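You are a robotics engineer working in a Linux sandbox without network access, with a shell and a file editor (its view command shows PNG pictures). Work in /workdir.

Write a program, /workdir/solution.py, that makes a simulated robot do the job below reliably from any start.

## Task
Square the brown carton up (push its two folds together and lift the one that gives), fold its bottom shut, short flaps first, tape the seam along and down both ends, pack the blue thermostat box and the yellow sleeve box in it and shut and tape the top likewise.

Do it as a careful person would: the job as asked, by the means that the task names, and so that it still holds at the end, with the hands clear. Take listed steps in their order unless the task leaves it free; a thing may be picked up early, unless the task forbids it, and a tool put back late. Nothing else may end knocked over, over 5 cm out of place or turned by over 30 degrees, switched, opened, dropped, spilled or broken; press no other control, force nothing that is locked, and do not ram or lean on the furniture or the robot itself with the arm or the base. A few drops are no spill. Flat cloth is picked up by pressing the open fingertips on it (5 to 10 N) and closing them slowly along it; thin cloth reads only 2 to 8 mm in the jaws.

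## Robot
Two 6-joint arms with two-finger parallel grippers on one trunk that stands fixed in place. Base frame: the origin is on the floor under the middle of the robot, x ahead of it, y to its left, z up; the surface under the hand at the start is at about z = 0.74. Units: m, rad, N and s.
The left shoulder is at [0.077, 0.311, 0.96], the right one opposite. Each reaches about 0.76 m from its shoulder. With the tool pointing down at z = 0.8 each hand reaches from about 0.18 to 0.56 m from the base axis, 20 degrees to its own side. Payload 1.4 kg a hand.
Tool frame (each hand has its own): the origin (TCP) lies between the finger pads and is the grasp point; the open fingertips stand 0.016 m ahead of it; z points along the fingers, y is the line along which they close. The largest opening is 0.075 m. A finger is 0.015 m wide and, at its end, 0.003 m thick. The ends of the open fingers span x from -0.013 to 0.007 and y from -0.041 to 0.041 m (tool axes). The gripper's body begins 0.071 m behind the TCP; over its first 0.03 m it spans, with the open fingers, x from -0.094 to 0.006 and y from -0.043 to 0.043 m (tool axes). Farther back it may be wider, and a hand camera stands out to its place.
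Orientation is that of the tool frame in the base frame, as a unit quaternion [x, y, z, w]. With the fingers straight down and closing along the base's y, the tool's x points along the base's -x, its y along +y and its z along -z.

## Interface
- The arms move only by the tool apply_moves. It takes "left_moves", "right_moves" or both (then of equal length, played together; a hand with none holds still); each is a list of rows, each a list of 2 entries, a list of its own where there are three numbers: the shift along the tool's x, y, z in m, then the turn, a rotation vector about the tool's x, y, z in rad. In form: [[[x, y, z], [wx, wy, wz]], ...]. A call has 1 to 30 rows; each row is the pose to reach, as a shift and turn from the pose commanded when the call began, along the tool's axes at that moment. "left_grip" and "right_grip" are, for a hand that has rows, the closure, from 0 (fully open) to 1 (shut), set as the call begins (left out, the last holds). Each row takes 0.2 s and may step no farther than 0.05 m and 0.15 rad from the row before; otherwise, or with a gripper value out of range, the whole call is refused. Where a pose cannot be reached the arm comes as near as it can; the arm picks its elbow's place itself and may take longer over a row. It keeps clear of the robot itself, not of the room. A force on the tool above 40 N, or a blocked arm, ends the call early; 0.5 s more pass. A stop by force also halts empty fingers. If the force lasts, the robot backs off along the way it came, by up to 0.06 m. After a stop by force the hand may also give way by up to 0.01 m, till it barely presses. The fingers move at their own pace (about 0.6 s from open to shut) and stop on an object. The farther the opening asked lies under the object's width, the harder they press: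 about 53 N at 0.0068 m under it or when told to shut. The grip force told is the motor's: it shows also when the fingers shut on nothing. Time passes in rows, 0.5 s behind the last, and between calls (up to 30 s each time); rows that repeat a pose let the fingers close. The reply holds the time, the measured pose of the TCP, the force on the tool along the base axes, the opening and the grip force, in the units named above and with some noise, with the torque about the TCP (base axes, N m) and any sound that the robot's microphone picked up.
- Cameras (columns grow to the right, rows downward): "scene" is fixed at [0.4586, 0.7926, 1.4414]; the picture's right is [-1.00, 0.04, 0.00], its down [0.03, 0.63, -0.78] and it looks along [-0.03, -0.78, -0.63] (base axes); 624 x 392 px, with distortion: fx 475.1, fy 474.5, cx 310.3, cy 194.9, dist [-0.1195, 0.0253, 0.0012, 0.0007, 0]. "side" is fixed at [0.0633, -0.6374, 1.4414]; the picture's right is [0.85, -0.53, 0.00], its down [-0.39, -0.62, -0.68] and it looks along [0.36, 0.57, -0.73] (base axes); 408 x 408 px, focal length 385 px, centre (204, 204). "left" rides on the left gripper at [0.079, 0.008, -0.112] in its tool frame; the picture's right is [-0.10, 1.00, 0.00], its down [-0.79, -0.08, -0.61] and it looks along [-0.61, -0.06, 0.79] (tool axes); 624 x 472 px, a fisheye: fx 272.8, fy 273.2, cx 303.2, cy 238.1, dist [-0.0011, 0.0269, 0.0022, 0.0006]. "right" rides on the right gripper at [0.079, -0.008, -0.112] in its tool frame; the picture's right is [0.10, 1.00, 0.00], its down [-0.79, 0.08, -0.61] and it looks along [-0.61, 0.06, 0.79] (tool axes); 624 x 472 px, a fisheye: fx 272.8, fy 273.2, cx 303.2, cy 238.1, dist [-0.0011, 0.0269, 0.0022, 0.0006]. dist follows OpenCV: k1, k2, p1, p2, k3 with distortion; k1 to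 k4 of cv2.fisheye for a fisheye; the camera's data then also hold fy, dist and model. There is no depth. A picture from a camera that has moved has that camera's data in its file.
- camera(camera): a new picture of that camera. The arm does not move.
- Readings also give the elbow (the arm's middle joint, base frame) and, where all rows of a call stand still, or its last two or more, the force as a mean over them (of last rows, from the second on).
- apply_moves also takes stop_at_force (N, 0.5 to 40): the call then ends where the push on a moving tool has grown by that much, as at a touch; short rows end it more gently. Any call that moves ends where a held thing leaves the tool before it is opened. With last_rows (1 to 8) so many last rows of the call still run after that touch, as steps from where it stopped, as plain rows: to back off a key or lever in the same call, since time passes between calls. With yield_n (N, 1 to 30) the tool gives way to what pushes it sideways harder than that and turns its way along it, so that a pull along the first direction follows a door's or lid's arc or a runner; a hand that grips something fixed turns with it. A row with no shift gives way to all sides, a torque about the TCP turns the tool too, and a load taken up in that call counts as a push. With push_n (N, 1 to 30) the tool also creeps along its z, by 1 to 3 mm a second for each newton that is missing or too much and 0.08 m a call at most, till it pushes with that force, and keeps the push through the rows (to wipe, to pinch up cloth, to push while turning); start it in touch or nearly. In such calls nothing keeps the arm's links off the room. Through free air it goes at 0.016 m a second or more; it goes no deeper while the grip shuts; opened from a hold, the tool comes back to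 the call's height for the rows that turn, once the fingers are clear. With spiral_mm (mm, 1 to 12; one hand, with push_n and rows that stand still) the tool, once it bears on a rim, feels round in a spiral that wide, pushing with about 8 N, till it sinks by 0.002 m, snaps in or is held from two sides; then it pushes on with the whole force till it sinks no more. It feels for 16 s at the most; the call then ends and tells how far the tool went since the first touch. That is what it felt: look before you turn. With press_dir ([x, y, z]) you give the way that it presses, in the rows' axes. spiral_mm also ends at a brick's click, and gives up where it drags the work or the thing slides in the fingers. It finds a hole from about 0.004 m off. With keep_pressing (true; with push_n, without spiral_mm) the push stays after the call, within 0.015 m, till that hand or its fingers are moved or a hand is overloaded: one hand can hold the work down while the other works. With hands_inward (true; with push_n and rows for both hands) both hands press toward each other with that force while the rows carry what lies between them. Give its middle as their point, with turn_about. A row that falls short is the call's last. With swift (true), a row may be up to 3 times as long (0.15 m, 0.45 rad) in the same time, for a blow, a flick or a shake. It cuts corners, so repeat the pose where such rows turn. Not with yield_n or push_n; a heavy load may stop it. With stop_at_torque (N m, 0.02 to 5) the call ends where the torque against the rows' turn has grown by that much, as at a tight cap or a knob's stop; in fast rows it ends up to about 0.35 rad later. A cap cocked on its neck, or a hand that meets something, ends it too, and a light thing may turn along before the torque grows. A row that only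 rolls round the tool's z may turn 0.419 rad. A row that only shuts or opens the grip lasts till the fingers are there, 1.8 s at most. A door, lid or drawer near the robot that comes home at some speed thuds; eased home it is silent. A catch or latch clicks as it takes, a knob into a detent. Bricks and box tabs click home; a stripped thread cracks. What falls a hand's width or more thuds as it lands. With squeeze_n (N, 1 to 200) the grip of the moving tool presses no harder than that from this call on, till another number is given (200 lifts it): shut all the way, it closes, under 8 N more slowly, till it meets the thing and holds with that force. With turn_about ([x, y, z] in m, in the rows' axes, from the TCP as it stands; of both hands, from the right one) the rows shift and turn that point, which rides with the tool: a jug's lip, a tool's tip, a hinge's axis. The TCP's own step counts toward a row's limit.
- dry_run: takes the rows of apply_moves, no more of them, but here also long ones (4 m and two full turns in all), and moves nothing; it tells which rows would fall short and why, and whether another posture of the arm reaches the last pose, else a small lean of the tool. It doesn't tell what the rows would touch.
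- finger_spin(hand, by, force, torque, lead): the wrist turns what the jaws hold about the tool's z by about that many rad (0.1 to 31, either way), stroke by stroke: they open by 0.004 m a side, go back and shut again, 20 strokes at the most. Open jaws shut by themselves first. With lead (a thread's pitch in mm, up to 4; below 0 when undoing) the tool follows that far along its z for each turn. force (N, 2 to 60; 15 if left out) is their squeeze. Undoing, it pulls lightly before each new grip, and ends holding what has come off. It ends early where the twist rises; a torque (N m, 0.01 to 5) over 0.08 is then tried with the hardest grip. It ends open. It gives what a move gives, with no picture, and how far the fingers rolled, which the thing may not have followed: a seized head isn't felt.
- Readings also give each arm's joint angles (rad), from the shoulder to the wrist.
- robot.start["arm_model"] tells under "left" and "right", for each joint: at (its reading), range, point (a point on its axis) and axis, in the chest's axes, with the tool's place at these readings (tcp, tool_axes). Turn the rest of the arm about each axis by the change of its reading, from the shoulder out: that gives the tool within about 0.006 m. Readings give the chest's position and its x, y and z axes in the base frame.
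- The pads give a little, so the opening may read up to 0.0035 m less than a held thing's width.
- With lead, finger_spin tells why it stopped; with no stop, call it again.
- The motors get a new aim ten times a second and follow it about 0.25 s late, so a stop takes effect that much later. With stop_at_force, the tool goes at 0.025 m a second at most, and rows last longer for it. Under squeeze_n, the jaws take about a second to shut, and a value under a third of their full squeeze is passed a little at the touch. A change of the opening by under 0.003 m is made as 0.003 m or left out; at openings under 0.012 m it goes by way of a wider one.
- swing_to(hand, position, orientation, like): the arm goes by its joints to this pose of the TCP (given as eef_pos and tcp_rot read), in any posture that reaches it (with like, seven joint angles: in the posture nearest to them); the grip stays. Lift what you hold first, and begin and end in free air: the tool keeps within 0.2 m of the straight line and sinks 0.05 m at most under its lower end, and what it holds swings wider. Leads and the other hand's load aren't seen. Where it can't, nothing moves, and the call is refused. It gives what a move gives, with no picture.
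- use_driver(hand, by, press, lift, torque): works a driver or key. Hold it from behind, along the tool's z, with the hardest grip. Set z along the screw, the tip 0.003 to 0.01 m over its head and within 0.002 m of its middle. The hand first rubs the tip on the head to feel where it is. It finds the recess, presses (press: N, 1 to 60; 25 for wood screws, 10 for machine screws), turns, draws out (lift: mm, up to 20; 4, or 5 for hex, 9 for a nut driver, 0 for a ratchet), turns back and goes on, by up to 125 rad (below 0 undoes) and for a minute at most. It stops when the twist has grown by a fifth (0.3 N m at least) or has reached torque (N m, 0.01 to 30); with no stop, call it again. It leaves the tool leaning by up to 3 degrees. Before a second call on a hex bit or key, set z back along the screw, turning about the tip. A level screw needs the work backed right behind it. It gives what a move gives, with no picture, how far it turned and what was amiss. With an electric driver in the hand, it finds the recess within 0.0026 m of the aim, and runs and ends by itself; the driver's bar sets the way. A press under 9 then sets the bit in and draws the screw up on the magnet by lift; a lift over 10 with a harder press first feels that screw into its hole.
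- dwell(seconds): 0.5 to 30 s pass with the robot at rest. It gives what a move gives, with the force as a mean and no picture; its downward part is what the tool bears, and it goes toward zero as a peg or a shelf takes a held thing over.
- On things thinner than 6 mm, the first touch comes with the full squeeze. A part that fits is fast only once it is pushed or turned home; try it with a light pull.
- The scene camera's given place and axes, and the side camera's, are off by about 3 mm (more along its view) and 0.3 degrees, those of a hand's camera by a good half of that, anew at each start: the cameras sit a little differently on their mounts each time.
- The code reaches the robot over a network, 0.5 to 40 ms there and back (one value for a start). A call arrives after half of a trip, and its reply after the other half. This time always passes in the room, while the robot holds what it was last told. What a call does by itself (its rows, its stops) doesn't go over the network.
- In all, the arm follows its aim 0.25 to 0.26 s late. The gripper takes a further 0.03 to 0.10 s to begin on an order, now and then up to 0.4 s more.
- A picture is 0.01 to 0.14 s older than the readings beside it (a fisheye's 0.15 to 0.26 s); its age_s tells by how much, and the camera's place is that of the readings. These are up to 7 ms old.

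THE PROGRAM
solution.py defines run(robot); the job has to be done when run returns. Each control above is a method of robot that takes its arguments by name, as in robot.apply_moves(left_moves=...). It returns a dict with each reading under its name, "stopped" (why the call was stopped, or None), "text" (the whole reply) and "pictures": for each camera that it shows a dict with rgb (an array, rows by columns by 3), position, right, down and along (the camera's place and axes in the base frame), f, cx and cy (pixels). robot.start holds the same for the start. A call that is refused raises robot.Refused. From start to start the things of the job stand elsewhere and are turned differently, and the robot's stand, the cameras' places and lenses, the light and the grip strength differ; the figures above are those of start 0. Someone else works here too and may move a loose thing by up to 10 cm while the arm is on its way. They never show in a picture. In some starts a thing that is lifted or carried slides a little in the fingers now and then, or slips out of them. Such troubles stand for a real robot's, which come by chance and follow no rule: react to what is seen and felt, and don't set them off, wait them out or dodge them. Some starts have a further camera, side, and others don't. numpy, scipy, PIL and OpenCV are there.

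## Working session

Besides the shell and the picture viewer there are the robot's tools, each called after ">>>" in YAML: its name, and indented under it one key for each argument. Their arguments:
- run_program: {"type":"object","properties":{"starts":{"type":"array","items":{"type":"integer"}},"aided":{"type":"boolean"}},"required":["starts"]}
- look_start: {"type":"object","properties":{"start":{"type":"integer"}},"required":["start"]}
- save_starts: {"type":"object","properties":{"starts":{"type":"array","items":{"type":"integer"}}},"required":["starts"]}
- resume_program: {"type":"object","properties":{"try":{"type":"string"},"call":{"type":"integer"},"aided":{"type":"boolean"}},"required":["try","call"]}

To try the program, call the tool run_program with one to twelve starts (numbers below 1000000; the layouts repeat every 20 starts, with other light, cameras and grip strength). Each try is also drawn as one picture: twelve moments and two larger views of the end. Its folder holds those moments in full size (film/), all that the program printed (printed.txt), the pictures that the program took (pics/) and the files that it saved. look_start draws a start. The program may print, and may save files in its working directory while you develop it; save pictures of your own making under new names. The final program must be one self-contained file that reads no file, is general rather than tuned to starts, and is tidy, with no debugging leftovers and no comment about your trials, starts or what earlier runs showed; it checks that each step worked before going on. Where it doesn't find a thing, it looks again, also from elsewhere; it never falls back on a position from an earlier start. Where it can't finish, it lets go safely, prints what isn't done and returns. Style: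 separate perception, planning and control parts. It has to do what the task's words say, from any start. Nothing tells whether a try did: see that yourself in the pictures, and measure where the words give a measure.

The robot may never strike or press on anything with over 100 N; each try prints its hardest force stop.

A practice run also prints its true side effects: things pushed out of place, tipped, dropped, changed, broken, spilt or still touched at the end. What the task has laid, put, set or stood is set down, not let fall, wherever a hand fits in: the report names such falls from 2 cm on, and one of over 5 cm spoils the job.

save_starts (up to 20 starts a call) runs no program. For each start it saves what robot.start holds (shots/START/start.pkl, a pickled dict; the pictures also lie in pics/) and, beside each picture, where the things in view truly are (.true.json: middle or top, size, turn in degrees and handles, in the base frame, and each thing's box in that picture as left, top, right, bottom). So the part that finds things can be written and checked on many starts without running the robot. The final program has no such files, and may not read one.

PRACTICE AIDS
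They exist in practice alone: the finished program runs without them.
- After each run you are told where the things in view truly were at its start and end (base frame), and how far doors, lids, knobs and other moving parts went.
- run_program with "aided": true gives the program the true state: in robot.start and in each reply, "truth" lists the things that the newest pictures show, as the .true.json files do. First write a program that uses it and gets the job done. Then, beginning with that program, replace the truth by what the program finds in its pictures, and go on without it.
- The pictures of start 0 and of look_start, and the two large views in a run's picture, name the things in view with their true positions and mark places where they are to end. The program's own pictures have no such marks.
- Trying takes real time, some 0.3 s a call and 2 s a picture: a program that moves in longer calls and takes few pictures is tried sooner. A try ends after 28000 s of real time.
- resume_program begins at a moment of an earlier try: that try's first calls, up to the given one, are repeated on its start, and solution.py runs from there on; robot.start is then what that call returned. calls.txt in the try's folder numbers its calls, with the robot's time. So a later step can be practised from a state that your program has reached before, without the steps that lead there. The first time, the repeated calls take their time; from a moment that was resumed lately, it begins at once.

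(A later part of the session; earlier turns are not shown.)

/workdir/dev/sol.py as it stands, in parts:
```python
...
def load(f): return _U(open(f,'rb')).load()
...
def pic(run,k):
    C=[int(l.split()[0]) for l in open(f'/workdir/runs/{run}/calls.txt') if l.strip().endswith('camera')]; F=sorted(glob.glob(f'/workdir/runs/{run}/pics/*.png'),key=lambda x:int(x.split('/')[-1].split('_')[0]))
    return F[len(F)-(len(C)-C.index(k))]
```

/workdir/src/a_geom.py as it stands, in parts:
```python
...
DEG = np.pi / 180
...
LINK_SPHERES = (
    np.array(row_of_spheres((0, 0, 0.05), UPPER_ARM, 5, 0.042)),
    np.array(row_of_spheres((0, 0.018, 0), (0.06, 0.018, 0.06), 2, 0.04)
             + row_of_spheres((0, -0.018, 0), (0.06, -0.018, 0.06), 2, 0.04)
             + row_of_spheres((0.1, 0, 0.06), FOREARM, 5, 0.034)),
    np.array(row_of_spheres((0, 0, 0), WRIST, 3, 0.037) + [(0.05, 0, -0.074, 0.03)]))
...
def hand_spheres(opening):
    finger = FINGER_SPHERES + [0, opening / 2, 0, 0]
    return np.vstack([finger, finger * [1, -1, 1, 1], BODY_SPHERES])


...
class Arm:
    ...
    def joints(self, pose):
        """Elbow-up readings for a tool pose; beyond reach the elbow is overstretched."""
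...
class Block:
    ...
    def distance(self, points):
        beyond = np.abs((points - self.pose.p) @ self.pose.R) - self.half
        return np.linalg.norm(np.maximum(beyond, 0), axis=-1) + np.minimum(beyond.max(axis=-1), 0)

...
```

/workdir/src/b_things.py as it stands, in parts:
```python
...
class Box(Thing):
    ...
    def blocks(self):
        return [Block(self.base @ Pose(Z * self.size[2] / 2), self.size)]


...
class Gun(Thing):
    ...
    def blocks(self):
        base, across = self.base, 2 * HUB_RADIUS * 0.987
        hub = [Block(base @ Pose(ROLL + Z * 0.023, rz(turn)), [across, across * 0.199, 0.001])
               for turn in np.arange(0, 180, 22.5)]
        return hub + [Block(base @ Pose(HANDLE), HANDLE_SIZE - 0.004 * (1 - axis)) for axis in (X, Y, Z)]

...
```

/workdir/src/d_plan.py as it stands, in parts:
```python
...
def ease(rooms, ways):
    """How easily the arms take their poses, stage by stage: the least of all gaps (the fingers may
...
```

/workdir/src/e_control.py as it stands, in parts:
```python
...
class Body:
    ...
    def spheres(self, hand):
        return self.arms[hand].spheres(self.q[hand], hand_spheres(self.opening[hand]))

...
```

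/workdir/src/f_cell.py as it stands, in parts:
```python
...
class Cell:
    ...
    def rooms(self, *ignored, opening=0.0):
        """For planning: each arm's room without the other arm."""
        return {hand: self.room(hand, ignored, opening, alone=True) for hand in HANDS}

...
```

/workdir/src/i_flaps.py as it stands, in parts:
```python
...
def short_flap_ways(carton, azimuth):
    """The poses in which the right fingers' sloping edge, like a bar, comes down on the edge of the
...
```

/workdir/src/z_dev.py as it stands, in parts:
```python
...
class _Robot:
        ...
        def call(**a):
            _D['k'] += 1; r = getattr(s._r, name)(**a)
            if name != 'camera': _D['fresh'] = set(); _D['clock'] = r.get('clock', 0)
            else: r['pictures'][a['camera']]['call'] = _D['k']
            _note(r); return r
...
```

>>> run_program:
  starts: [0,2,4,5]
  aided: true

```text
start 0: the program ran to its end; ended at 807 s after 439 calls; force stops 0; side effects: none; picture: runs/079_start0/film.png
truly, at the start (base frame, m): brown carton middle [0.388, -0.127, 0.742], turned -91.0 degrees; blue thermostat box middle [0.464, 0.097, 0.76], turned -64.0 degrees; brown carton inside top [0.344, -0.127, 0.818], turned -91.0 degrees; yellow sleeve box middle [0.576, 0.274, 0.76], turned 14.0 degrees; brown carton left bottom flap middle [0.304, -0.096, 0.748], turned to 0.0 degrees (shut 90.0, open 0.0); brown carton front bottom flap middle [0.3, -0.126, 0.742], turned to 0.0 degrees (shut 90.0, open 0.0); brown carton left wall middle [0.389, -0.097, 0.748], turned to 2.0 degrees (shut 90.0, open 0.0); brown carton left top flap middle [0.474, -0.098, 0.748], turned to 0.0 degrees (shut 90.0, open 0.0); brown carton back bottom flap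 middle [0.298, -0.276, 0.751], turned to 0.0 degrees (shut 90.0, open 0.0); brown carton front top flap middle [0.477, -0.128, 0.742], turned to 0.0 degrees (shut 90.0, open 0.0); brown carton back wall middle [0.387, -0.277, 0.751], turned to 178.0 degrees (shut 90.0, open 0.0); brown carton right wall middle [0.387, -0.308, 0.744], turned to 2.0 degrees (shut 90.0, open 0.0); brown carton back top flap middle [0.476, -0.278, 0.751], turned to 0.0 degrees (shut 90.0, open 0.0)
truly, at the end (base frame, m): brown carton middle [0.454, -0.057, 0.792], turned -54.0 degrees; red tape gun middle [0.498, -0.593, 0.769], turned 23.0 degrees; brown carton right top flap middle [0.432, -0.158, 0.839], turned to 89.9 degrees (shut 90.0, open 0.0); brown carton back wall middle [0.33, -0.147, 0.792], turned to 90.4 degrees (shut 90.0, open 0.0); brown carton back top flap middle [0.361, -0.125, 0.843], turned to 90.2 degrees (shut 90.0, open 0.0); brown carton right wall middle [0.454, -0.189, 0.792], turned to 89.6 degrees (shut 90.0, open 0.0); brown carton back bottom flap middle [0.361, -0.125, 0.742], turned to 90.0 degrees (shut 90.0, open 0.0); brown carton front top flap middle [0.423, -0.079, 0.843], turned to 90.2 degrees (shut 90.0, open 0.0)
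truly, parts that move: brown carton left bottom flap turns from 90 (shut) to 0 (open) degrees: 0 at the start, 0 to 103.1 on the way, 89.7 at the end; brown carton front bottom flap turns from 90 (shut) to 0 (open) degrees: 0 at the start, 0 to 90.2 on the way, 90 at the end; brown carton left wall turns from 90 (shut) to 0 (open) degrees: 2 at the start, 2 to 131.8 on the way, 89.6 at the end; brown carton left top flap turns from 90 (shut) to 0 (open) degrees: 0 at the start, -1.2 to 98.2 on the way, 89.9 at the end; brown carton back bottom flap turns from 90 (shut) to 0 (open) degrees: 0 at the start, -23.8 to 90.2 on the way, 90 at the end; brown carton front top flap turns from 90 (shut) to 0 (open) degrees: 0 at the start, -14.9 to 90.2 on the way, 90.2 at the end; brown carton back wall turns from 90 (shut) to 0 (open) degrees: 178 at the start, 48.2 to 178 on the way, 90.4 at the end; brown carton right wall turns from 90 (shut) to 0 (open) degrees: 2 at the start, 2 to 131.8 on the way, 89.6 at the end

start 2: the program ran to its end; ended at 742 s after 427 calls; force stops 0; side effects: carton left top is still touched; carton right top is still touched; picture: runs/079_start2/film.png
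truly, at the start (base frame, m): brown carton middle [0.476, -0.274, 0.742], turned -94.0 degrees; blue thermostat box middle [0.399, -0.067, 0.76], turned 34.0 degrees; brown carton inside top [0.432, -0.271, 0.818], turned -94.0 degrees; yellow sleeve box middle [0.58, 0.017, 0.76], turned 80.0 degrees; brown carton left bottom flap middle [0.393, -0.239, 0.748], turned to 0.0 degrees (shut 90.0, open 0.0); brown carton front bottom flap middle [0.387, -0.268, 0.742], turned to 0.0 degrees (shut 90.0, open 0.0); brown carton back bottom flap middle [0.378, -0.418, 0.751], turned to 0.0 degrees (shut 90.0, open 0.0); brown carton left wall middle [0.478, -0.244, 0.748], turned to 2.0 degrees (shut 90.0, open 0.0); brown carton back wall middle [0.466, -0.424, 0.751], turned to 178.0 degrees (shut 90.0, open 0.0); brown carton left top flap middle [0.563, -0.249, 0.748], turned to 0.0 degrees (shut 90.0, open 0.0); brown carton front top flap middle [0.565, -0.28, 0.742], turned to 0.0 degrees (shut 90.0, open 0.0); brown carton back top flap middle [0.555, -0.429, 0.751], turned to 0.0 degrees (shut 90.0, open 0.0)
truly, at the end (base frame, m): brown carton middle [0.436, 0.042, 0.792], turned -67.0 degrees; blue thermostat box middle [0.367, 0.008, 0.767], turned -67.0 degrees; yellow sleeve box middle [0.367, 0.01, 0.807], turned -67.0 degrees; brown carton left top flap middle [0.338, 0.075, 0.835], turned to 96.9 degrees (shut 90.0, open 0.0); brown carton front top flap middle [0.436, 0.042, 0.881], turned to -0.0 degrees (shut 90.0, open 0.0); brown carton right top flap middle [0.393, -0.052, 0.834], turned to 98.1 degrees (shut 90.0, open 0.0); brown carton left wall middle [0.323, 0.109, 0.792], turned to 89.8 degrees (shut 90.0, open 0.0); brown carton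 back top flap middle [0.296, -0.019, 0.881], turned to 0.9 degrees (shut 90.0, open 0.0); brown carton back wall middle [0.295, -0.019, 0.792], turned to 90.1 degrees (shut 90.0, open 0.0); brown carton front bottom flap middle [0.401, 0.027, 0.742], turned to 90.0 degrees (shut 90.0, open 0.0); brown carton left bottom flap middle [0.339, 0.074, 0.745], turned to 89.7 degrees (shut 90.0, open 0.0); brown carton back bottom flap middle [0.33, -0.004, 0.742], turned to 90.0 degrees (shut 90.0, open 0.0); brown carton right bottom flap middle [0.393, -0.052, 0.745], turned to 89.7 degrees (shut 90.0, open 0.0); brown carton right wall middle [0.408, -0.087, 0.792], turned to 89.9 degrees (shut 90.0, open 0.0)
truly, parts that move: brown carton left bottom flap turns from 90 (shut) to 0 (open) degrees: 0 at the start, 0 to 103.7 on the way, 89.7 at the end; brown carton front bottom flap turns from 90 (shut) to 0 (open) degrees: 0 at the start, 0 to 90.3 on the way, 90 at the end; brown carton back bottom flap turns from 90 (shut) to 0 (open) degrees: 0 at the start, -23.8 to 90.3 on the way, 90 at the end; brown carton left wall turns from 90 (shut) to 0 (open) degrees: 2 at the start, 2 to 135 on the way, 89.8 at the end; brown carton back wall turns from 90 (shut) to 0 (open) degrees: 178 at the start, 45 to 178 on the way, 90.1 at the end; brown carton left top flap turns from 90 (shut) to 0 (open) degrees: 0 at the start, -1.3 to 96.9 on the way, 96.9 at the end; brown carton front top flap turns from 90 (shut) to 0 (open) degrees: 0 at the start, -0.2 to 10.6 on the way, -0 at the end; brown carton back top flap turns from 90 (shut) to 0 (open) degrees: 0 at the start, 0 to 5.5 on the way, 0.9 at the end
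failed in fold_flaps Trouble('the short flaps are not both held down')

start 4: the program ran to its end; ended at 816 s after 461 calls; force stops 0; side effects: none; picture: runs/079_start4/film.png
truly, at the start (base frame, m): brown carton middle [0.314, -0.172, 0.742], turned -84.0 degrees; blue thermostat box middle [0.305, 0.028, 0.76], turned -161.0 degrees; brown carton inside top [0.27, -0.177, 0.818], turned -84.0 degrees; yellow sleeve box middle [0.371, 0.174, 0.76], turned 172.0 degrees; brown carton back wall middle [0.33, -0.321, 0.751], turned to 178.0 degrees (shut 90.0, open 0.0); brown carton left wall middle [0.311, -0.142, 0.748], turned to 2.0 degrees (shut 90.0, open 0.0); brown carton front top flap middle [0.403, -0.163, 0.742], turned to 0.0 degrees (shut 90.0, open 0.0); brown carton left top flap middle [0.396, -0.133, 0.748], turned to 0.0 degrees (shut 90.0, open 0.0); brown carton back top flap middle [0.418, -0.312, 0.751], turned to 0.0 degrees (shut 90.0, open 0.0); brown carton right wall middle [0.333, -0.351, 0.744], turned to 2.0 degrees (shut 90.0, open 0.0); brown carton right top flap middle [0.417, -0.342, 0.744], turned to -0.0 degrees (shut 90.0, open 0.0); brown carton front bottom flap middle [0.226, -0.181, 0.742], turned to 0.0 degrees (shut 90.0, open 0.0); brown carton left bottom flap middle [0.227, -0.151, 0.748], turned to 0.0 degrees (shut 90.0, open 0.0); brown carton back bottom flap middle [0.241, -0.33, 0.751], turned to 0.0 degrees (shut 90.0, open 0.0); brown carton right bottom flap middle [0.248, -0.36, 0.744], turned to -0.0 degrees (shut 90.0, open 0.0); leaflet middle [0.586, -0.114, 0.873], turned -89.0 degrees
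truly, at the end (base frame, m): brown carton middle [0.418, -0.1, 0.792], turned -56.0 degrees; red tape gun middle [0.368, -0.587, 0.769], turned -12.0 degrees; brown carton right top flap middle [0.392, -0.2, 0.839], turned to 90.0 degrees (shut 90.0, open 0.0); brown carton back top flap middle [0.322, -0.165, 0.843], turned to 90.3 degrees (shut 90.0, open 0.0); brown carton right wall middle [0.414, -0.232, 0.792], turned to 89.6 degrees (shut 90.0, open 0.0); brown carton back wall middle [0.291, -0.186, 0.792], turned to 90.4 degrees (shut 90.0, open 0.0); brown carton front top flap middle [0.386, -0.121, 0.843], turned to 90.3 degrees (shut 90.0, open 0.0)
truly, parts that move: brown carton back wall turns from 90 (shut) to 0 (open) degrees: 178 at the start, 48.6 to 178 on the way, 90.4 at the end; brown carton left wall turns from 90 (shut) to 0 (open) degrees: 2 at the start, 2 to 131.4 on the way, 89.6 at the end; brown carton front top flap turns from 90 (shut) to 0 (open) degrees: 0 at the start, -16.2 to 90.3 on the way, 90.3 at the end; brown carton left top flap turns from 90 (shut) to 0 (open) degrees: 0 at the start, -0.5 to 96.6 on the way, 90 at the end; brown carton back top flap turns from 90 (shut) to 0 (open) degrees: 0 at the start, 0 to 90.3 on the way, 90.3 at the end; brown carton right wall turns from 90 (shut) to 0 (open) degrees: 2 at the start, 2 to 131.4 on the way, 89.6 at the end; brown carton right top flap turns from 90 (shut) to 0 (open) degrees: -0 at the start, -0 to 93.1 on the way, 90 at the end; brown carton front bottom flap turns from 90 (shut) to 0 (open) degrees: 0 at the start, -1.5 to 90.3 on the way, 90 at the end

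start 5: the program ran to its end; ended at 730 s after 404 calls; force stops 0; side effects: none; picture: runs/079_start5/film.png
truly, at the start (base frame, m): brown carton middle [0.305, -0.254, 0.742], turned -86.0 degrees; blue thermostat box middle [0.45, -0.064, 0.76], turned 109.0 degrees; brown carton inside top [0.261, -0.257, 0.818], turned -86.0 degrees; yellow sleeve box middle [0.444, 0.124, 0.76], turned 3.0 degrees; brown carton left bottom flap middle [0.218, -0.23, 0.748], turned to 0.0 degrees (shut 90.0, open 0.0); brown carton front bottom flap middle [0.217, -0.26, 0.742], turned to 0.0 degrees (shut 90.0, open 0.0); brown carton left wall middle [0.303, -0.224, 0.748], turned to 2.0 degrees (shut 90.0, open 0.0); brown carton back bottom flap middle [0.228, -0.41, 0.751], turned to 0.0 degrees (shut 90.0, open 0.0); brown carton back wall middle [0.316, -0.403, 0.751], turned to 178.0 degrees (shut 90.0, open 0.0); brown carton left top flap middle [0.388, -0.217, 0.748], turned to 0.0 degrees (shut 90.0, open 0.0); brown carton front top flap middle [0.394, -0.247, 0.742], turned to 0.0 degrees (shut 90.0, open 0.0); brown carton right bottom flap middle [0.234, -0.439, 0.744], turned to -0.0 degrees (shut 90.0, open 0.0); brown carton right wall middle [0.318, -0.433, 0.744], turned to 2.0 degrees (shut 90.0, open 0.0); brown carton back top flap middle [0.405, -0.397, 0.751], turned to 0.0 degrees (shut 90.0, open 0.0); brown carton right top flap middle [0.403, -0.427, 0.744], turned to -0.0 degrees (shut 90.0, open 0.0); red tape gun middle [0.374, -0.629, 0.769], turned 21.0 degrees
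truly, at the end (base frame, m): brown carton middle [0.459, -0.059, 0.792], turned -57.0 degrees; red tape gun middle [0.372, -0.631, 0.769], turned 20.0 degrees; brown carton right top flap middle [0.432, -0.158, 0.839], turned to 90.0 degrees (shut 90.0, open 0.0); brown carton back wall middle [0.33, -0.142, 0.792], turned to 90.4 degrees (shut 90.0, open 0.0); brown carton back top flap middle [0.363, -0.122, 0.843], turned to 90.3 degrees (shut 90.0, open 0.0); brown carton right wall middle [0.452, -0.191, 0.792], turned to 89.6 degrees (shut 90.0, open 0.0); brown carton back bottom flap middle [0.363, -0.122, 0.742], turned to 90.0 degrees (shut 90.0, open 0.0); brown carton front top flap middle [0.427, -0.079, 0.843], turned to 90.3 degrees (shut 90.0, open 0.0)
truly, parts that move: brown carton left bottom flap turns from 90 (shut) to 0 (open) degrees: 0 at the start, 0 to 100 on the way, 89.7 at the end; brown carton front bottom flap turns from 90 (shut) to 0 (open) degrees: 0 at the start, -1.5 to 90.1 on the way, 90 at the end; brown carton left wall turns from 90 (shut) to 0 (open) degrees: 2 at the start, 2 to 130.9 on the way, 89.6 at the end; brown carton back bottom flap turns from 90 (shut) to 0 (open) degrees: 0 at the start, -22.4 to 90.1 on the way, 90 at the end; brown carton back wall turns from 90 (shut) to 0 (open) degrees: 178 at the start, 49.1 to 178 on the way, 90.4 at the end; brown carton left top flap turns from 90 (shut) to 0 (open) degrees: 0 at the start, -1.3 to 98.3 on the way, 90 at the end; brown carton front top flap turns from 90 (shut) to 0 (open) degrees: 0 at the start, -0.4 to 90.3 on the way, 90.3 at the end; brown carton right bottom flap turns from 90 (shut) to 0 (open) degrees: -0 at the start, -1.6 to 98.1 on the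 way, 89.7 at the end
```

```bash
cd /workdir && dev/sm 079; N=60 W=200 dev/lg 079_start2 12; N=60 W=200 dev/lg 079_start2 13
```

```text
start0:
 s11 [280] TEXT ['stopped in row 5 (left hand): the held thing left the tool
 s11 [280] !! retry a move stopped: stopped in row 5 (left hand): the held thing left the tool
start2:
 s13 [363] !! retry the short flaps are not both held down
 s13 [382] !! retry the short flaps are not both held down
 s13 [388] TEXT ["left hand out of reach, approached as far as the arm can: row 7 (row 7: the arm would meet the robot's body; sho
 s13 [389] TEXT ["left hand out of reach, approached as far as the arm can: row 1 (row 1: the arm would meet the robot's body; sho
 s13 [390] TEXT ["left hand out of reach, approached as far as the arm can: row 1 (row 1: the arm would meet the robot's body; sho
 s13 [391] TEXT ["left hand out of reach, approached as far as the arm can: row 1 (row 1: the arm would meet the robot's body; sho
 s13 [392] TEXT ["left hand out of reach, approached as far as the arm can: row 1 (row 1: the arm would meet the robot's body; sho
 s13 [393] TEXT ["left hand out of reach, approached as far as the arm can: row 1 (row 1: the arm would meet the robot's body; sho
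 s13 [393] !! retry a move stops again and again
 s13 [422] !! retry the short flaps are not both held down
 s13 [422] !! Trouble('the short flaps are not both held down') 
start4:
 s11 [289] TEXT ['stopped in row 5 (left hand): the held thing left the tool
 s11 [289] !! retry a move stopped: stopped in row 5 (left hand): the held thing left the tool
start5:
== step 12 crease_short_flaps at call 344 t=607 real=634
choose crease the short flaps .05
 [345] t=612 l [.31 .122 .907] e[-2 1 0] .5d F[4 -3 -0] w0.000
 [346] t=617 r [.407 -.134 .907] e[-1 -0 1] .7d F[-4 -2 -1] w0.000
# [349] fit58 carton q=.98 sc13/14 le86/88 ri89/89 x=.364 y=-.005 yaw=21 near=4 left=-1 far=-1 right=-0 sd1.8 f[0 -1 0] n[0 0 0] l[0 0 0] r[0 0 0] | bbf=90 fbf=90 lbf=90 lw=90 rbf=90
choose crease the short flaps .05
 [350] t=624 l [.335 .056 .901] e[-0 0 2] .4d F[-2 2 -2] w0.000 r [.383 -.07 .897] e[1 1 -2] .1d F[2 0 -4] w0.000
 [351] t=625 l [.33 .071 .913] e[-1 -0 2] .5d F[-1 3 -1] w0.000 r [.389 -.085 .909] e[0 1 -2] .3d F[1 -1 -2] w0.000
# [354] fit59 carton q=.97 sc12/13 le118/124 ri123/124 x=.364 y=-.005 yaw=21 near=1 left=49 far=-1 right=51 sd1.7 f[0 0 0] n[0 0 0] l[0 0 0] r[0 1 0] | bbf=90 fbf=90 lbf=90 ltf=49 lw=90 rbf=90 rtf=50
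== step 13 fold_flaps at call 354 t=625 real=651
choose fold the short flaps .013
 [355] t=629 l [.297 .079 .899] e[-1 1 0] .4d F[2 -3 0] w0.000
 [356] t=633 r [.371 .029 .928] e[2 -1 -1] .7d F[-5 -2 -0] w0.000
# [359] fit60 carton q=.91 sc23/28 le80/94 ri93/94 x=.364 y=-.004 yaw=21 near=-0 left=48 far=-0 right=51 sd2.0 f[0 0 0] n[1 0 0] l[0 0 0] r[1 1 0] | bbf=90 fbf=90 lbf=90 ltf=49 lw=90 rbf=90 rtf=50
choose fold the short flaps .013
 [360] t=640 l [.289 .082 .914] e[1 -1 1] .6d F[2 -3 -0] w0.000 r [.367 .036 .847] e[9 -2 10] 1.9d F[-1 -10 23] w0.000
 [361] t=641 l [.283 .092 .923] e[0 -0 1] .3d F[1 -2 -2] w0.000 r [.367 .036 .847] e[9 -1 10] 1.9d F[-2 -10 23] w0.000
T [362] bar [.433, .041, .792] -64.0 90 bbf=90 fbf=90 lbf=90 ltf=49 lw=90 rbf=90 rtf=98 rw=90
choose fold the near flap .008
 [363] t=646 l [.244 .095 .922] e[-0 1 1] .3d F[2 -1 1] w0.075
# [365] fit61 carton q=.82 sc25/34 le64/74 x=.365 y=.005 yaw=26 near=1 far=1 sd2.6 f[2 -2 0] n[1 -1 0] l[2 -1 0] r[0 -2 0] | bbf=90 fbf=90 lbf=90 ltf=49 lw=90 rbf=90 rtf=98
!! retry the short flaps are not both held down
 [366] t=647 l [.243 .095 .923] e[-1 -0 0] .1d F[2 -0 -2] w0.075
 [367] t=648 r [.368 .035 .85] e[1 -0 2] .3d F[1 -1 7] w0.000
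 [368] t=649 r [.375 .019 .883] e[-0 2 -1] .6d F[-1 1 -2] w0.000
 [369] t=654 l [.27 .47 1.001] e[0 -0 1] .5d F[-4 -3 -1] w0.075
 [370] t=659 r [.272 -.469 .999] e[2 1 -1] .4d F[4 -2 1] w0.000
# [373] fit62 carton q=.84 sc40/46 le14/21 ri16/16 x=.365 y=.001 yaw=26 near=1 left=48 far=2 right=48 sd3.5 f[-5 5 0] l[-6 2 0] r[-3 4 0] | ltf=48 lw=90 rtf=53
choose fold the short flaps .013
 [374] t=663 l [.293 .081 .901] e[1 2 1] .6d F[0 -1 0] w0.000
 [375] t=668 r [.363 .031 .931] e[-5 -1 -0] .4d F[-4 -2 0] w0.000
# [378] fit63 carton q=.89 sc30/40 le76/91 ri91/91 x=.370 y=-.003 yaw=25 near=0 left=47 far=-0 right=54 sd2.0 f[0 0 0] n[1 -1 0] l[0 0 0] r[1 0 0] | bbf=90 fbf=90 lbf=90 ltf=48 lw=90 rbf=90 rtf=53
choose fold the short flaps .013
 [379] t=675 l [.291 .079 .915] e[4 0 2] .9d F[2 -2 -1] w0.000 r [.364 .036 .847] e[5 -3 10] 2.3d F[3 -9 25] w0.000
 [380] t=676 l [.285 .087 .923] e[4 -0 2] .9d F[2 -4 1] w0.000 r [.364 .036 .847] e[5 -3 10] 2.3d F[3 -10 25] w0.000
T [381] bar [.436, .047, .792] -60.0 90 bbf=90 fbf=90 lbf=90 ltf=49 lw=90 rbf=90 rtf=98 rw=90
choose fold the near flap .013
 [382] t=680 l [.245 .088 .921] e[3 1 -0] 1.0d F[3 -1 1] w0.074
# [384] fit64 carton q=.83 sc22/31 le67/76 x=.370 y=.006 yaw=29 near=1 far=0 sd2.6 f[1 -3 0] n[-1 -1 0] l[2 -1 0] r[-1 -3 0] | bbf=90 fbf=90 lbf=90 ltf=49 lw=90 rbf=90 rtf=98
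!! retry the short flaps are not both held down
 [385] t=681 l [.246 .088 .92] e[1 0 -1] .6d F[-1 1 0] w0.074
 [386] t=682 r [.366 .036 .85] e[1 -1 4] 1.1d F[5 -2 7] w0.000
 [387] t=683 r [.367 .018 .883] e[-5 1 -1] .4d F[-1 0 -3] w0.000
 [388] t=686 l [.235 .204 .866] e[-28 -282 -132] 67.0d F[-4 2 -1] w0.074
 TEXT ["left hand out of reach, approached as far as the arm can: row 7 (row 7: the arm would meet the robot's body; short by .003 m and .017 rad)"]
 [389] t=686 l [.234 .205 .866] e[-28 -281 -132] 66.9d F[-0 -2 -1] w0.074
 TEXT ["left hand out of reach, approached as far as the arm can: row 1 (row 1: the arm would meet the robot's body; short by .011 m and .07 rad)"]
 [390] t=687 l [.234 .205 .866] e[-28 -281 -132] 66.9d F[-0 -1 -0] w0.074
 TEXT ["left hand out of reach, approached as far as the arm can: row 1 (row 1: the arm would meet the robot's body; short by .011 m and .07 rad)"]
 [391] t=688 l [.234 .205 .866] e[-28 -281 -132] 66.9d F[-0 -2 0] w0.074
 TEXT ["left hand out of reach, approached as far as the arm can: row 1 (row 1: the arm would meet the robot's body; short by .011 m and .07 rad)"]
 [392] t=689 l [.234 .205 .866] e[-28 -281 -132] 66.9d F[-0 -1 -1] w0.074
 TEXT ["left hand out of reach, approached as far as the arm can: row 1 (row 1: the arm would meet the robot's body; short by .011 m and .07 rad)"]
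 [393] t=689 l [.234 .205 .866] e[-28 -281 -132] 66.9d F[-1 -1 -1] w0.074
 TEXT ["left hand out of reach, approached as far as the arm can: row 1 (row 1: the arm would meet the robot's body; short by .011 m and .07 rad)"]
!! retry a move stops again and again
 [394] t=690 l [.234 .205 .866] e[-0 -0 -0] .1d F[0 0 -1] w0.074
 [395] t=691 r [.364 .019 .884] e[-3 1 0] .4d F[4 2 0] w0.000
 [396] t=692 r [.366 0 .915] e[-5 -1 -3] .6d F[0 0 -2] w0.000
 [397] t=696 l [.27 .469 1.001] e[-0 -1 1] .1d F[-1 0 -1] w0.074
 [398] t=701 r [.27 -.471 .999] e[-1 -1 -1] .5d F[0 0 -2] w0.000
# [401] fit65 carton q=.80 sc31/41 le16/22 ri17/17 x=.365 y=.011 yaw=31 near=3 left=48 far=0 right=48 sd3.5 f[-5 3 0] l[-5 2 0] | ltf=49 lw=90
choose take the carton between them .025
choose take the carton between them .045
 [402] t=706 l [.286 .149 .818] e[-0 4 -1] .9d F[2 1 -3] w0.000
 [403] t=711 r [.44 -.126 .82] e[-2 -1 1] .6d F[-6 0 2] w0.000
# [406] fit66 carton q=.84 sc30/39 le93/104 ri98/119 x=.368 y=.010 yaw=30 near=1 left=49 far=2 right=53 sd1.6 f[-2 1 0] n[-2 1 0] l[-2 1 0] r[-1 1 0] | bbf=90 fbf=90 lbf=90 ltf=49 lw=90 rbf=90 rtf=58
choose take the carton between them .012
choose take the carton between them .046
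```

```bash
cd /workdir && cat dev/sp dev/sq.py | head -80; ls runs/079_start2/pics | tail -40 | tr '\n' ' '; grep -n "T \[.*bar" runs/07[589]_start*/log.txt -B2 | grep -v "^--" | sed 's/runs\///; s/log.txt-[0-9]*-//' | grep -v "T \[" | awk 'NR%2==0' | cut -c1-20,75-170
```

```text
#!/bin/bash
rm -f /workdir/v/a.png; ( echo "exec(open('/workdir/dev/sol.py').read())"; cat ) > /tmp/s2.py; OMP_NUM_THREADS=1 python3 /tmp/s2.py "$@"
import re,glob,sys
for d in sorted(glob.glob('runs/*')):
    if int(d[5:8])<int(sys.argv[1]): continue
    try: L=open(d+'/log.txt').read().split('\n')
    except: continue
    for i,l in enumerate(L):
        if l.startswith('lag {'):
            lag=[round(float(x)*1e3,1) for x in re.findall(r': ([-\d.e]+)',l)]; o=[]; end=''
            for m in L[i+2:i+12]:
                if m.startswith(('T ','!!')): end=re.sub(r'^T.*\] | rw=\d+','',m)[:22]; break
                p=re.findall(r'[lr] \[([^\]]*)\] e\[[^\]]*\] ([\d.]+)d F\[([^\]]*)\]',m)
                if len(p)==2:
                    z=[round((float(x[0].split()[2])-.74)*1e3) for x in p]; F=[round(float(x[2].split()[1])) for x in p]
                    o.append('z%d/%d F%d/%d'%(*z,F[0],-F[1]))
            print(d[5:].replace('_start','/'),lag,' | '.join(o),end)
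406_left.json 406_left.png 421_scene.json 421_scene.png 422_left.json 422_left.png 423_right.json 423_right.png 426_scene.json 426_scene.png 427_left.json 427_left.png 428_right.json 428_right.png 431_scene.json 431_scene.png 433_scene.json 433_scene.png 434_left.json 434_left.png 435_right.json 435_right.png 438_scene.json 438_scene.png 439_left.json 439_left.png 440_right.json 440_right.png 443_scene.json 443_scene.png 445_scene.json 445_scene.png 446_left.json 446_left.png 447_scene.json 447_scene.png 448_left.json 448_left.png 449_right.json 449_right.png 075_start1/ [154] t=0.] w0.000 r [ 0.358 -0.027  0.918] e[2. 5. 6.] 2.1d F[0. 1. 4.] w0.000
075_start1/ [190] t=. -2.] w0.000 r [0.343 0.026 0.913] e[-2.  4.  3.] 1.5d F[-2. -2.  6.] w0.000
075_start1/ [366] t=.  1.] w0.000 r [0.351 0.045 0.845] e[-2.  4.  8.] 2.2d F[ 1. -6. 13.] w0.000
075_start3/ [151] t=.  0.] w0.000 r [ 0.359 -0.029  0.916] e[3. 3. 4.] 1.4d F[-3. -1.  5.] w0.000
075_start3/ [371] t=0.] w0.000 r [0.366 0.044 0.848] e[ 4.  4. 11.] 2.1d F[-2. -5. 10.] w0.000
075_start3/ [391] t=.  0.] w0.000 r [0.362 0.045 0.848] e[-0.  6. 11.] 2.5d F[ 2. -4. 11.] w0.000
075_start3/ [411] t=2.] w0.000 r [0.361 0.043 0.848] e[ 0.  2. 10.] 2.4d F[ 1. -5. 12.] w0.000
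075_start6/ [164] t=. -1.] w0.000 r [ 0.358 -0.019  0.919] e[2. 4. 7.] 1.9d F[-1.  0.  7.] w0.000
075_start6/ [341] t=. -2.] w0.000 r [0.359 0.045 0.848] e[ 3.  4. 11.] 2.1d F[ 1. -5. 13.] w0.000
075_start8/ [167] t=. -1.] w0.000 r [ 0.361 -0.031  0.919] e[3. 2. 6.] 1.8d F[-1. -1.  5.] w0.000
078_start10/ [227] t1. -2.] w0.000 r [ 0.36  -0.028  0.921] e[2. 4. 9.] 2.6d F[-0. -2.  8.] w0.000
078_start10/ [409] t2. -2.] w0.000 r [0.358 0.039 0.847] e[ 2.  5. 10.] 2.7d F[ 1. -2. 11.] w0.000
078_start11/ [154] t0. -3.] w0.000 r [ 0.366 -0.027  0.92 ] e[6. 3. 8.] 2.6d F[ 1. -0.  7.] w0.000
078_start11/ [337] t1. -0.] w0.000 r [0.36  0.042 0.849] e[ 4.  6. 11.] 3.3d F[-0. -2.  8.] w0.000
078_start4/ [363] t=.  1.] w0.000 r [0.358 0.041 0.847] e[ 3.  5. 10.] 2.6d F[-1. -1.  8.] w0.000
078_start9/ [365] t=0.] w0.000 r [0.363 0.041 0.85 ] e[ 5.  5. 12.] 3.1d F[ 1. -2.  8.] w0.000
079_start0/ [156] t=. -3.] w0.000 r [ 0.361 -0.034  0.919] e[3. 4. 6.] 2.5d F[2. 0. 7.] w0.000
079_start0/ [346] t=. -1.] w0.000 r [0.362 0.04  0.848] e[ 3.  5. 11.] 2.8d F[ 0. -2. 11.] w0.000
079_start2/ [188] t=. -2.] w0.000 r [ 0.364 -0.034  0.921] e[3. 4. 8.] 2.3d F[-1. -1.  9.] w0.000
079_start2/ [361] t=. -2.] w0.000 r [0.367 0.036 0.847] e[ 9. -1. 10.] 1.9d F[ -2. -10.  23.] w0.000
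079_start2/ [380] t=.  1.] w0.000 r [0.364 0.036 0.847] e[ 5. -3. 10.] 2.3d F[  3. -10.  25.] w0.000
079_start2/ [420] t=. -0.] w0.000 r [0.366 0.041 0.851] e[ 4.  3. 13.] 2.1d F[ 0. -3. 20.] w0.000
079_start4/ [151] t=. -2.] w0.000 r [ 0.366 -0.032  0.921] e[3. 4. 9.] 2.6d F[-3. -0.  5.] w0.000
079_start4/ [354] t=.  0.] w0.000 r [0.357 0.039 0.848] e[ 2.  4. 11.] 2.4d F[-1. -0.  8.] w0.000
079_start5/ [150] t=. -0.] w0.000 r [ 0.365 -0.033  0.921] e[3. 5. 9.] 2.3d F[ 0. -0.  8.] w0.000
079_start5/ [316] t=. -1.] w0.000 r [0.356 0.041 0.848] e[ 3.  5. 11.] 2.5d F[ 2. -4. 10.] w0.000
```

```bash
cd /workdir && cat dev/sol.py; dev/sp <<E
ims=[pic('079_start2',c) for c in (358,359,362,365)]
ims=[cv2.resize(np.array(i),(624,472)) for i in ims]
cv2.imwrite('/workdir/v/a.png',np.vstack([np.hstack(ims[:2]),np.hstack(ims[2:])]))
E
```

```text
# loads the built solution for offline use:  exec(open('/workdir/dev/sol.py').read())
import os,pickle,glob,json,time
os.makedirs('/tmp/w',exist_ok=True); os.chdir('/tmp/w')
exec(compile(open('/workdir/solution.py').read(),'/workdir/solution.py','exec'))
_s=open('/workdir/dev/lib.py').read(); exec(_s[_s.index('def rq('):])
def log(*a): print(*a)
def load(f): return _U(open(f,'rb')).load()
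def load_fit(run,n):
    d=load(f'/workdir/runs/{run}/fit{n}.pkl'); P=[]
    for m in d['pics']:
        k=m['data'].get('call',0); C=[int(l.split()[0]) for l in open(f'/workdir/runs/{run}/calls.txt') if l.strip().endswith('camera')]; F=sorted(glob.glob(f'/workdir/runs/{run}/pics/*.png'),key=lambda x:int(x.split('/')[-1].split('_')[0]))
        f=F[len(F)-(len(C)-C.index(k))]; assert f.endswith(m['name']+'.png'),(f,k)
        p=Picture(m['name'],dict(m['data'],rgb=cv2.imread(f)[:,:,::-1]),m['camera'],m['doubt'],m['spheres']); p.screens=m['screens']; p.usable=np.unpackbits(m['usable'])[:p.usable.size].reshape(p.usable.shape).astype(np.float32); P.append(p)
    d['P']=P; return d
def show_fits(items,cols=3,scale=.8,only=None):
    ims=[]
    for run,n in items:
        d=load_fit(run,n)
        ims+=[label(draw(p,d['thing'].blocks(),c,scale,mask=False),f"{run[:3]}/{run.split('start')[1]} fit{n} {p.name}") for p,c in zip(d['P'],d['cameras']) if not only or p.name in only]
    sheet(ims,cols)

def why(rooms, ways):
    B=[]
    for h,way in ways.items():
        r=rooms[h]; q=np.array([r.arm.joints(p) for p in way]); M=np.minimum(q-JOINT_LOW,JOINT_HIGH-q); i,j=np.unravel_index(M.argmin(),M.shape)
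        C,R=r.arm.spheres(q,r.tool_spheres); B.append((C,R)); o=f'{h}: margin {M.min():.2f} (pose {i} joint {j})'
        G={'shelf':SHELF.distance(C)-R,'table':C[...,2]-TABLE+.025-R}
        Ci,Ri=r.true_and_reckoned(q)[1]; G['mastI']=MAST_ZONE.distance(Ci)-Ri; G['shelfI']=SHELF.distance(Ci)-Ri
        if r.blocks: G['blocks']=np.min([b.distance(C) for b in r.blocks],axis=0)-R
        for n,g in G.items(): i,j=np.unravel_index(g.argmin(),g.shape); o+=f' {n} {g.min():.3f} (p{i} s{j})'
        print(o)
    if len(B)==2:
        (a,ra),(b,rb)=B; d=np.linalg.norm(a[:,:,None]-b[:,None],axis=-1)-ra[:,None]-rb; print('arms %.3f'%d.min(),np.unravel_index(d.argmin(),d.shape))

def tape_why(cell,carton):
    held = Gun(origin=Pose()).at(WORKING_GRASP.inv())
    rooms = {"left": cell.room("left", ["carton"], 0.0, alone=True), "right": cell.room("right", ["carton"], 0.022, held, alone=True)}
    first = roller_way(carton, held, [WAITING, ONTO_FIRST_END[0], FIRST_HALF[-2]])
    last = roller_way(carton, held, [*SECOND_HALF[:2], SECOND_HALF[4], SECOND_HALF[-1], *CUTTING, *LEAVING])
    left = [holding(carton, 0.075)] + [holding(carton, 0)] * 2 + [keeping(carton, 0)] * len(last)
    why(rooms, {"left": left, "right": first + last})
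    q={h:np.array([rooms[h].arm.joints(p) for p in w]) for h,w in {"left": left, "right": first + last}.items()}
    print('  between',rooms['left'].gap_to(q['left'],rooms['right'],q['right']))
def pic(run,k):
    C=[int(l.split()[0]) for l in open(f'/workdir/runs/{run}/calls.txt') if l.strip().endswith('camera')]; F=sorted(glob.glob(f'/workdir/runs/{run}/pics/*.png'),key=lambda x:int(x.split('/')[-1].split('_')[0]))
    return F[len(F)-(len(C)-C.index(k))]Traceback (most recent call last):
  File "/tmp/s2.py", line 3, in <module>
    ims=[cv2.resize(np.array(i),(624,472)) for i in ims]
         ~~~~~~~~~~^^^^^^^^^^^^^^^^^^^^^^^
cv2.error: OpenCV(4.12.0) :-1: error: (-5:Bad argument) in function 'resize'
> Overload resolution failed:
>  - src data type = <U42 is not supported
>  - Expected Ptr<cv::UMat> for argument 'src'
```

View /workdir/v/a.png

```text
The path /workdir/v/a.png does not exist. Please provide a valid path.
```

```bash
cd /workdir && cat > dev/pv <<'E'
#!/bin/bash
# pv RUN call... -> v/a.png
R=$1; shift
/workdir/dev/sp <<EE
C=[int(c) for c in "$*".split()]
ims=[cv2.resize(cv2.imread(pic('$R',c)),(624,440)) for c in C]
for i,c in zip(ims,C): cv2.putText(i,str(c),(5,20),0,.7,(0,0,255),2)
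while len(ims)%2 and len(ims)>1: ims.append(ims[0]*0)
cv2.imwrite('/workdir/v/a.png',np.vstack([np.hstack(ims[i:i+2]) for i in range(0,len(ims),2)]))
EE
E
chmod +x dev/pv; dev/pv 079_start2 358 359 362 365
```

```text
(no output)
```

View /workdir/v/a.png

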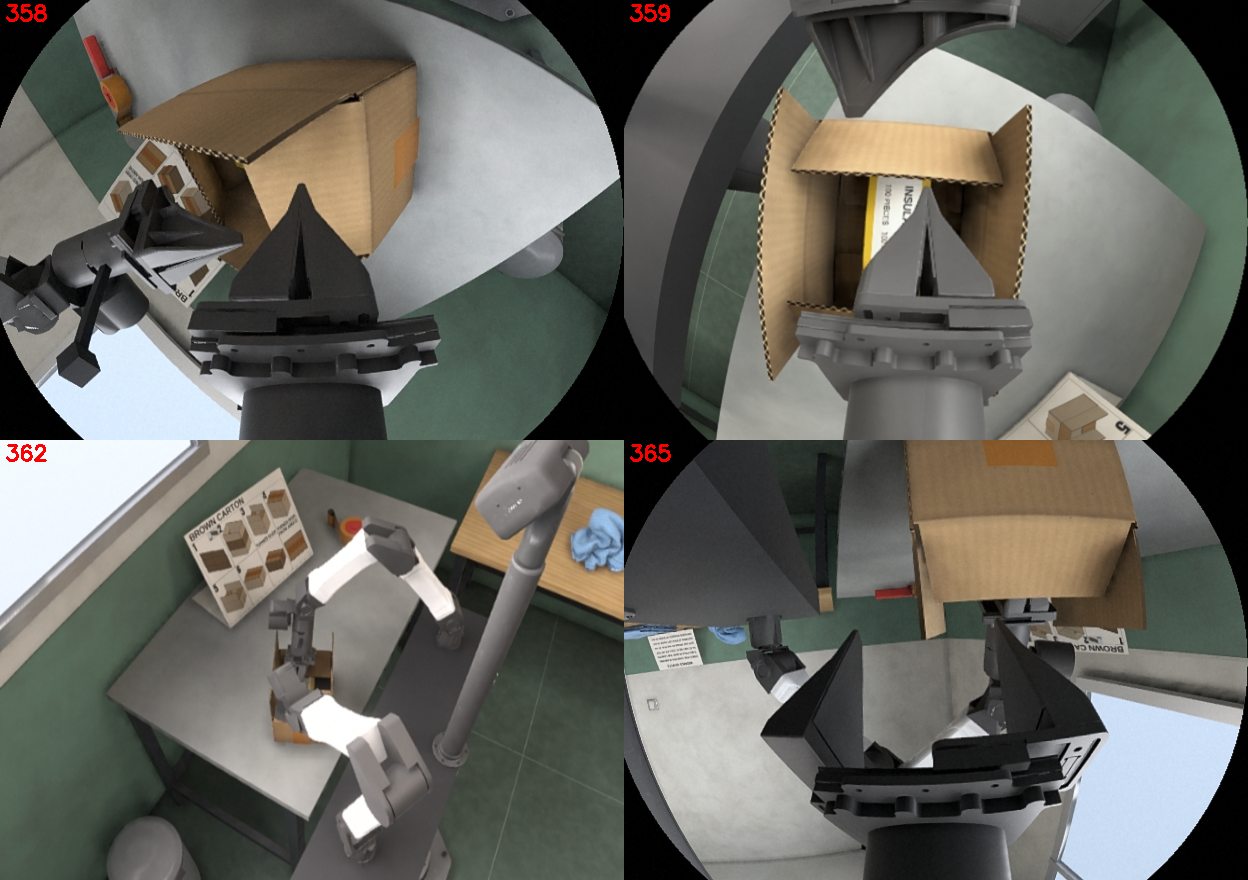

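```bash
cd /workdir && grep -h "T \[.*bar" runs/07[89]_start*/log.txt | cut -c1-150; dev/sp <<E
for run in '078_start4 078_start9 078_start10 078_start11 079_start0 079_start2 079_start4 079_start5'.split():
    cell=load(f'/workdir/runs/{run}/step13.pkl')[0]; c=cell.things['carton']; rooms=cell.rooms('carton')
    B=c.blocks(); o=''
    for az in (90,96,85):
        w=short_flap_ways(c,az); r=rooms['right']; q=r.arm.joints(w['right'][-1]); C,R=r.arm.spheres(q,r.tool_spheres)
        o+=f' | {az} {ease(rooms,w):.3f}'
        for n,b in (('near',B[1]),('far',B[4])):
            d=b.distance(C)-R; o+=f' {n} {d.min():.3f} s{d.argmin()}'
    print(run,o, cell.body.arms['right'].offsets/DEG)
print([len(s) for s in LINK_SPHERES],len(hand_spheres(0)))
E
```

```text
T [228] bar [0.276, -0.086, 0.866] -79.0 90 lbf=100 lw=87 rbf=96 rw=87
T [410] bar [0.433, 0.026, 0.792] -69.0 90 bbf=90 fbf=90 lbf=90 ltf=98 lw=90 rbf=90 rtf=96 rw=90
T [155] bar [0.274, -0.091, 0.866] -75.0 90 bbf=-12 lbf=100 lw=89 rbf=98 rw=89
T [338] bar [0.433, 0.019, 0.792] -70.0 90 bbf=90 fbf=90 lbf=90 ltf=98 lw=90 rbf=90 rtf=96 rw=90
T [162] bar [0.28, -0.091, 0.866] -79.0 90 lbf=99 lw=87 rbf=95 rw=87
T [364] bar [0.433, 0.02, 0.792] -70.0 90 bbf=90 fbf=90 lbf=90 ltf=96 lw=90 rbf=90 rtf=93 rw=90
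T [172] bar [0.281, -0.099, 0.866] -78.0 90 lbf=102 lw=89 rbf=98 rw=89
T [366] bar [0.435, 0.024, 0.792] -69.0 90 bbf=90 fbf=90 lbf=90 ltf=98 lw=90 rbf=90 rtf=96 rw=90
T [157] bar [0.278, -0.095, 0.866] -77.0 90 lbf=103 lw=88 rbf=101 rw=88
T [347] bar [0.438, 0.021, 0.792] -70.0 90 bbf=90 fbf=90 lbf=90 ltf=98 lw=90 rbf=90 rtf=96 rw=90
T [189] bar [0.282, -0.093, 0.866] -74.0 90 lbf=103 lw=90 rbf=108 rw=90
T [362] bar [0.433, 0.041, 0.792] -64.0 90 bbf=90 fbf=90 lbf=90 ltf=49 lw=90 rbf=90 rtf=98 rw=90
T [381] bar [0.436, 0.047, 0.792] -60.0 90 bbf=90 fbf=90 lbf=90 ltf=49 lw=90 rbf=90 rtf=98 rw=90
T [421] bar [0.436, 0.042, 0.792] -67.0 90 bbf=90 fbf=90 lbf=90 ltf=97 lw=90 rbf=90 rtf=98 rw=90
T [152] bar [0.28, -0.092, 0.866] -79.0 90 lbf=97 lw=87 rbf=94 rw=87
T [355] bar [0.433, 0.019, 0.792] -70.0 90 bbf=90 fbf=90 lbf=90 ltf=96 lw=90 rbf=90 rtf=93 rw=90
T [151] bar [0.282, -0.093, 0.866] -75.0 90 lbf=99 lw=89 rbf=97 rw=89
T [317] bar [0.433, 0.024, 0.792] -69.0 90 bbf=90 fbf=90 lbf=90 ltf=98 lw=90 rbf=90 rtf=95 rw=90
078_start4  | 90 0.020 near 0.045 s36 far 0.013 s33 | 96 0.025 near 0.053 s36 far 0.001 s33 | 85 0.009 near 0.037 s32 far 0.022 s37 [ 0.18   0.146 -0.008 -1.919  1.501 -1.914]
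078_start9  | 90 0.019 near 0.046 s36 far 0.013 s33 | 96 0.021 near 0.054 s36 far 0.001 s33 | 85 0.010 near 0.037 s32 far 0.021 s37 [ 0.062 -0.363  0.086  1.996 -0.905 -0.156]
078_start10  | 90 0.016 near 0.046 s36 far 0.013 s33 | 96 0.020 near 0.053 s36 far 0.000 s33 | 85 0.005 near 0.037 s32 far 0.020 s37 [ 0.03  -0.283  0.411  2.667 -0.549 -1.476]
078_start11  | 90 0.016 near 0.047 s36 far 0.013 s33 | 96 0.025 near 0.054 s36 far 0.001 s33 | 85 0.005 near 0.038 s32 far 0.021 s37 [-0.054 -0.472 -0.389 -4.273  0.269 -5.757]
079_start0  | 90 0.020 near 0.047 s36 far 0.012 s33 | 96 0.024 near 0.054 s36 far 0.000 s33 | 85 0.009 near 0.037 s32 far 0.020 s37 [-0.229 -0.205  0.13  -0.469 -0.455 -1.634]
079_start2  | 90 0.013 near 0.047 s36 far 0.012 s33 | 96 0.012 near 0.054 s36 far -0.000 s33 | 85 0.008 near 0.038 s32 far 0.019 s37 [-0.191  0.027 -0.112  3.49  -1.612 -0.778]
079_start4  | 90 0.020 near 0.045 s36 far 0.013 s33 | 96 0.025 near 0.053 s36 far 0.001 s33 | 85 0.008 near 0.037 s32 far 0.022 s37 [ 0.168  0.144 -0.002 -1.917  1.49  -1.904]
079_start5  | 90 0.020 near 0.045 s36 far 0.012 s33 | 96 0.021 near 0.053 s36 far 0.000 s33 | 85 0.009 near 0.037 s32 far 0.020 s37 [-0.13  -0.067  0.198 -0.492 -3.023  1.98 ]
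[5, 9, 4] 27
```

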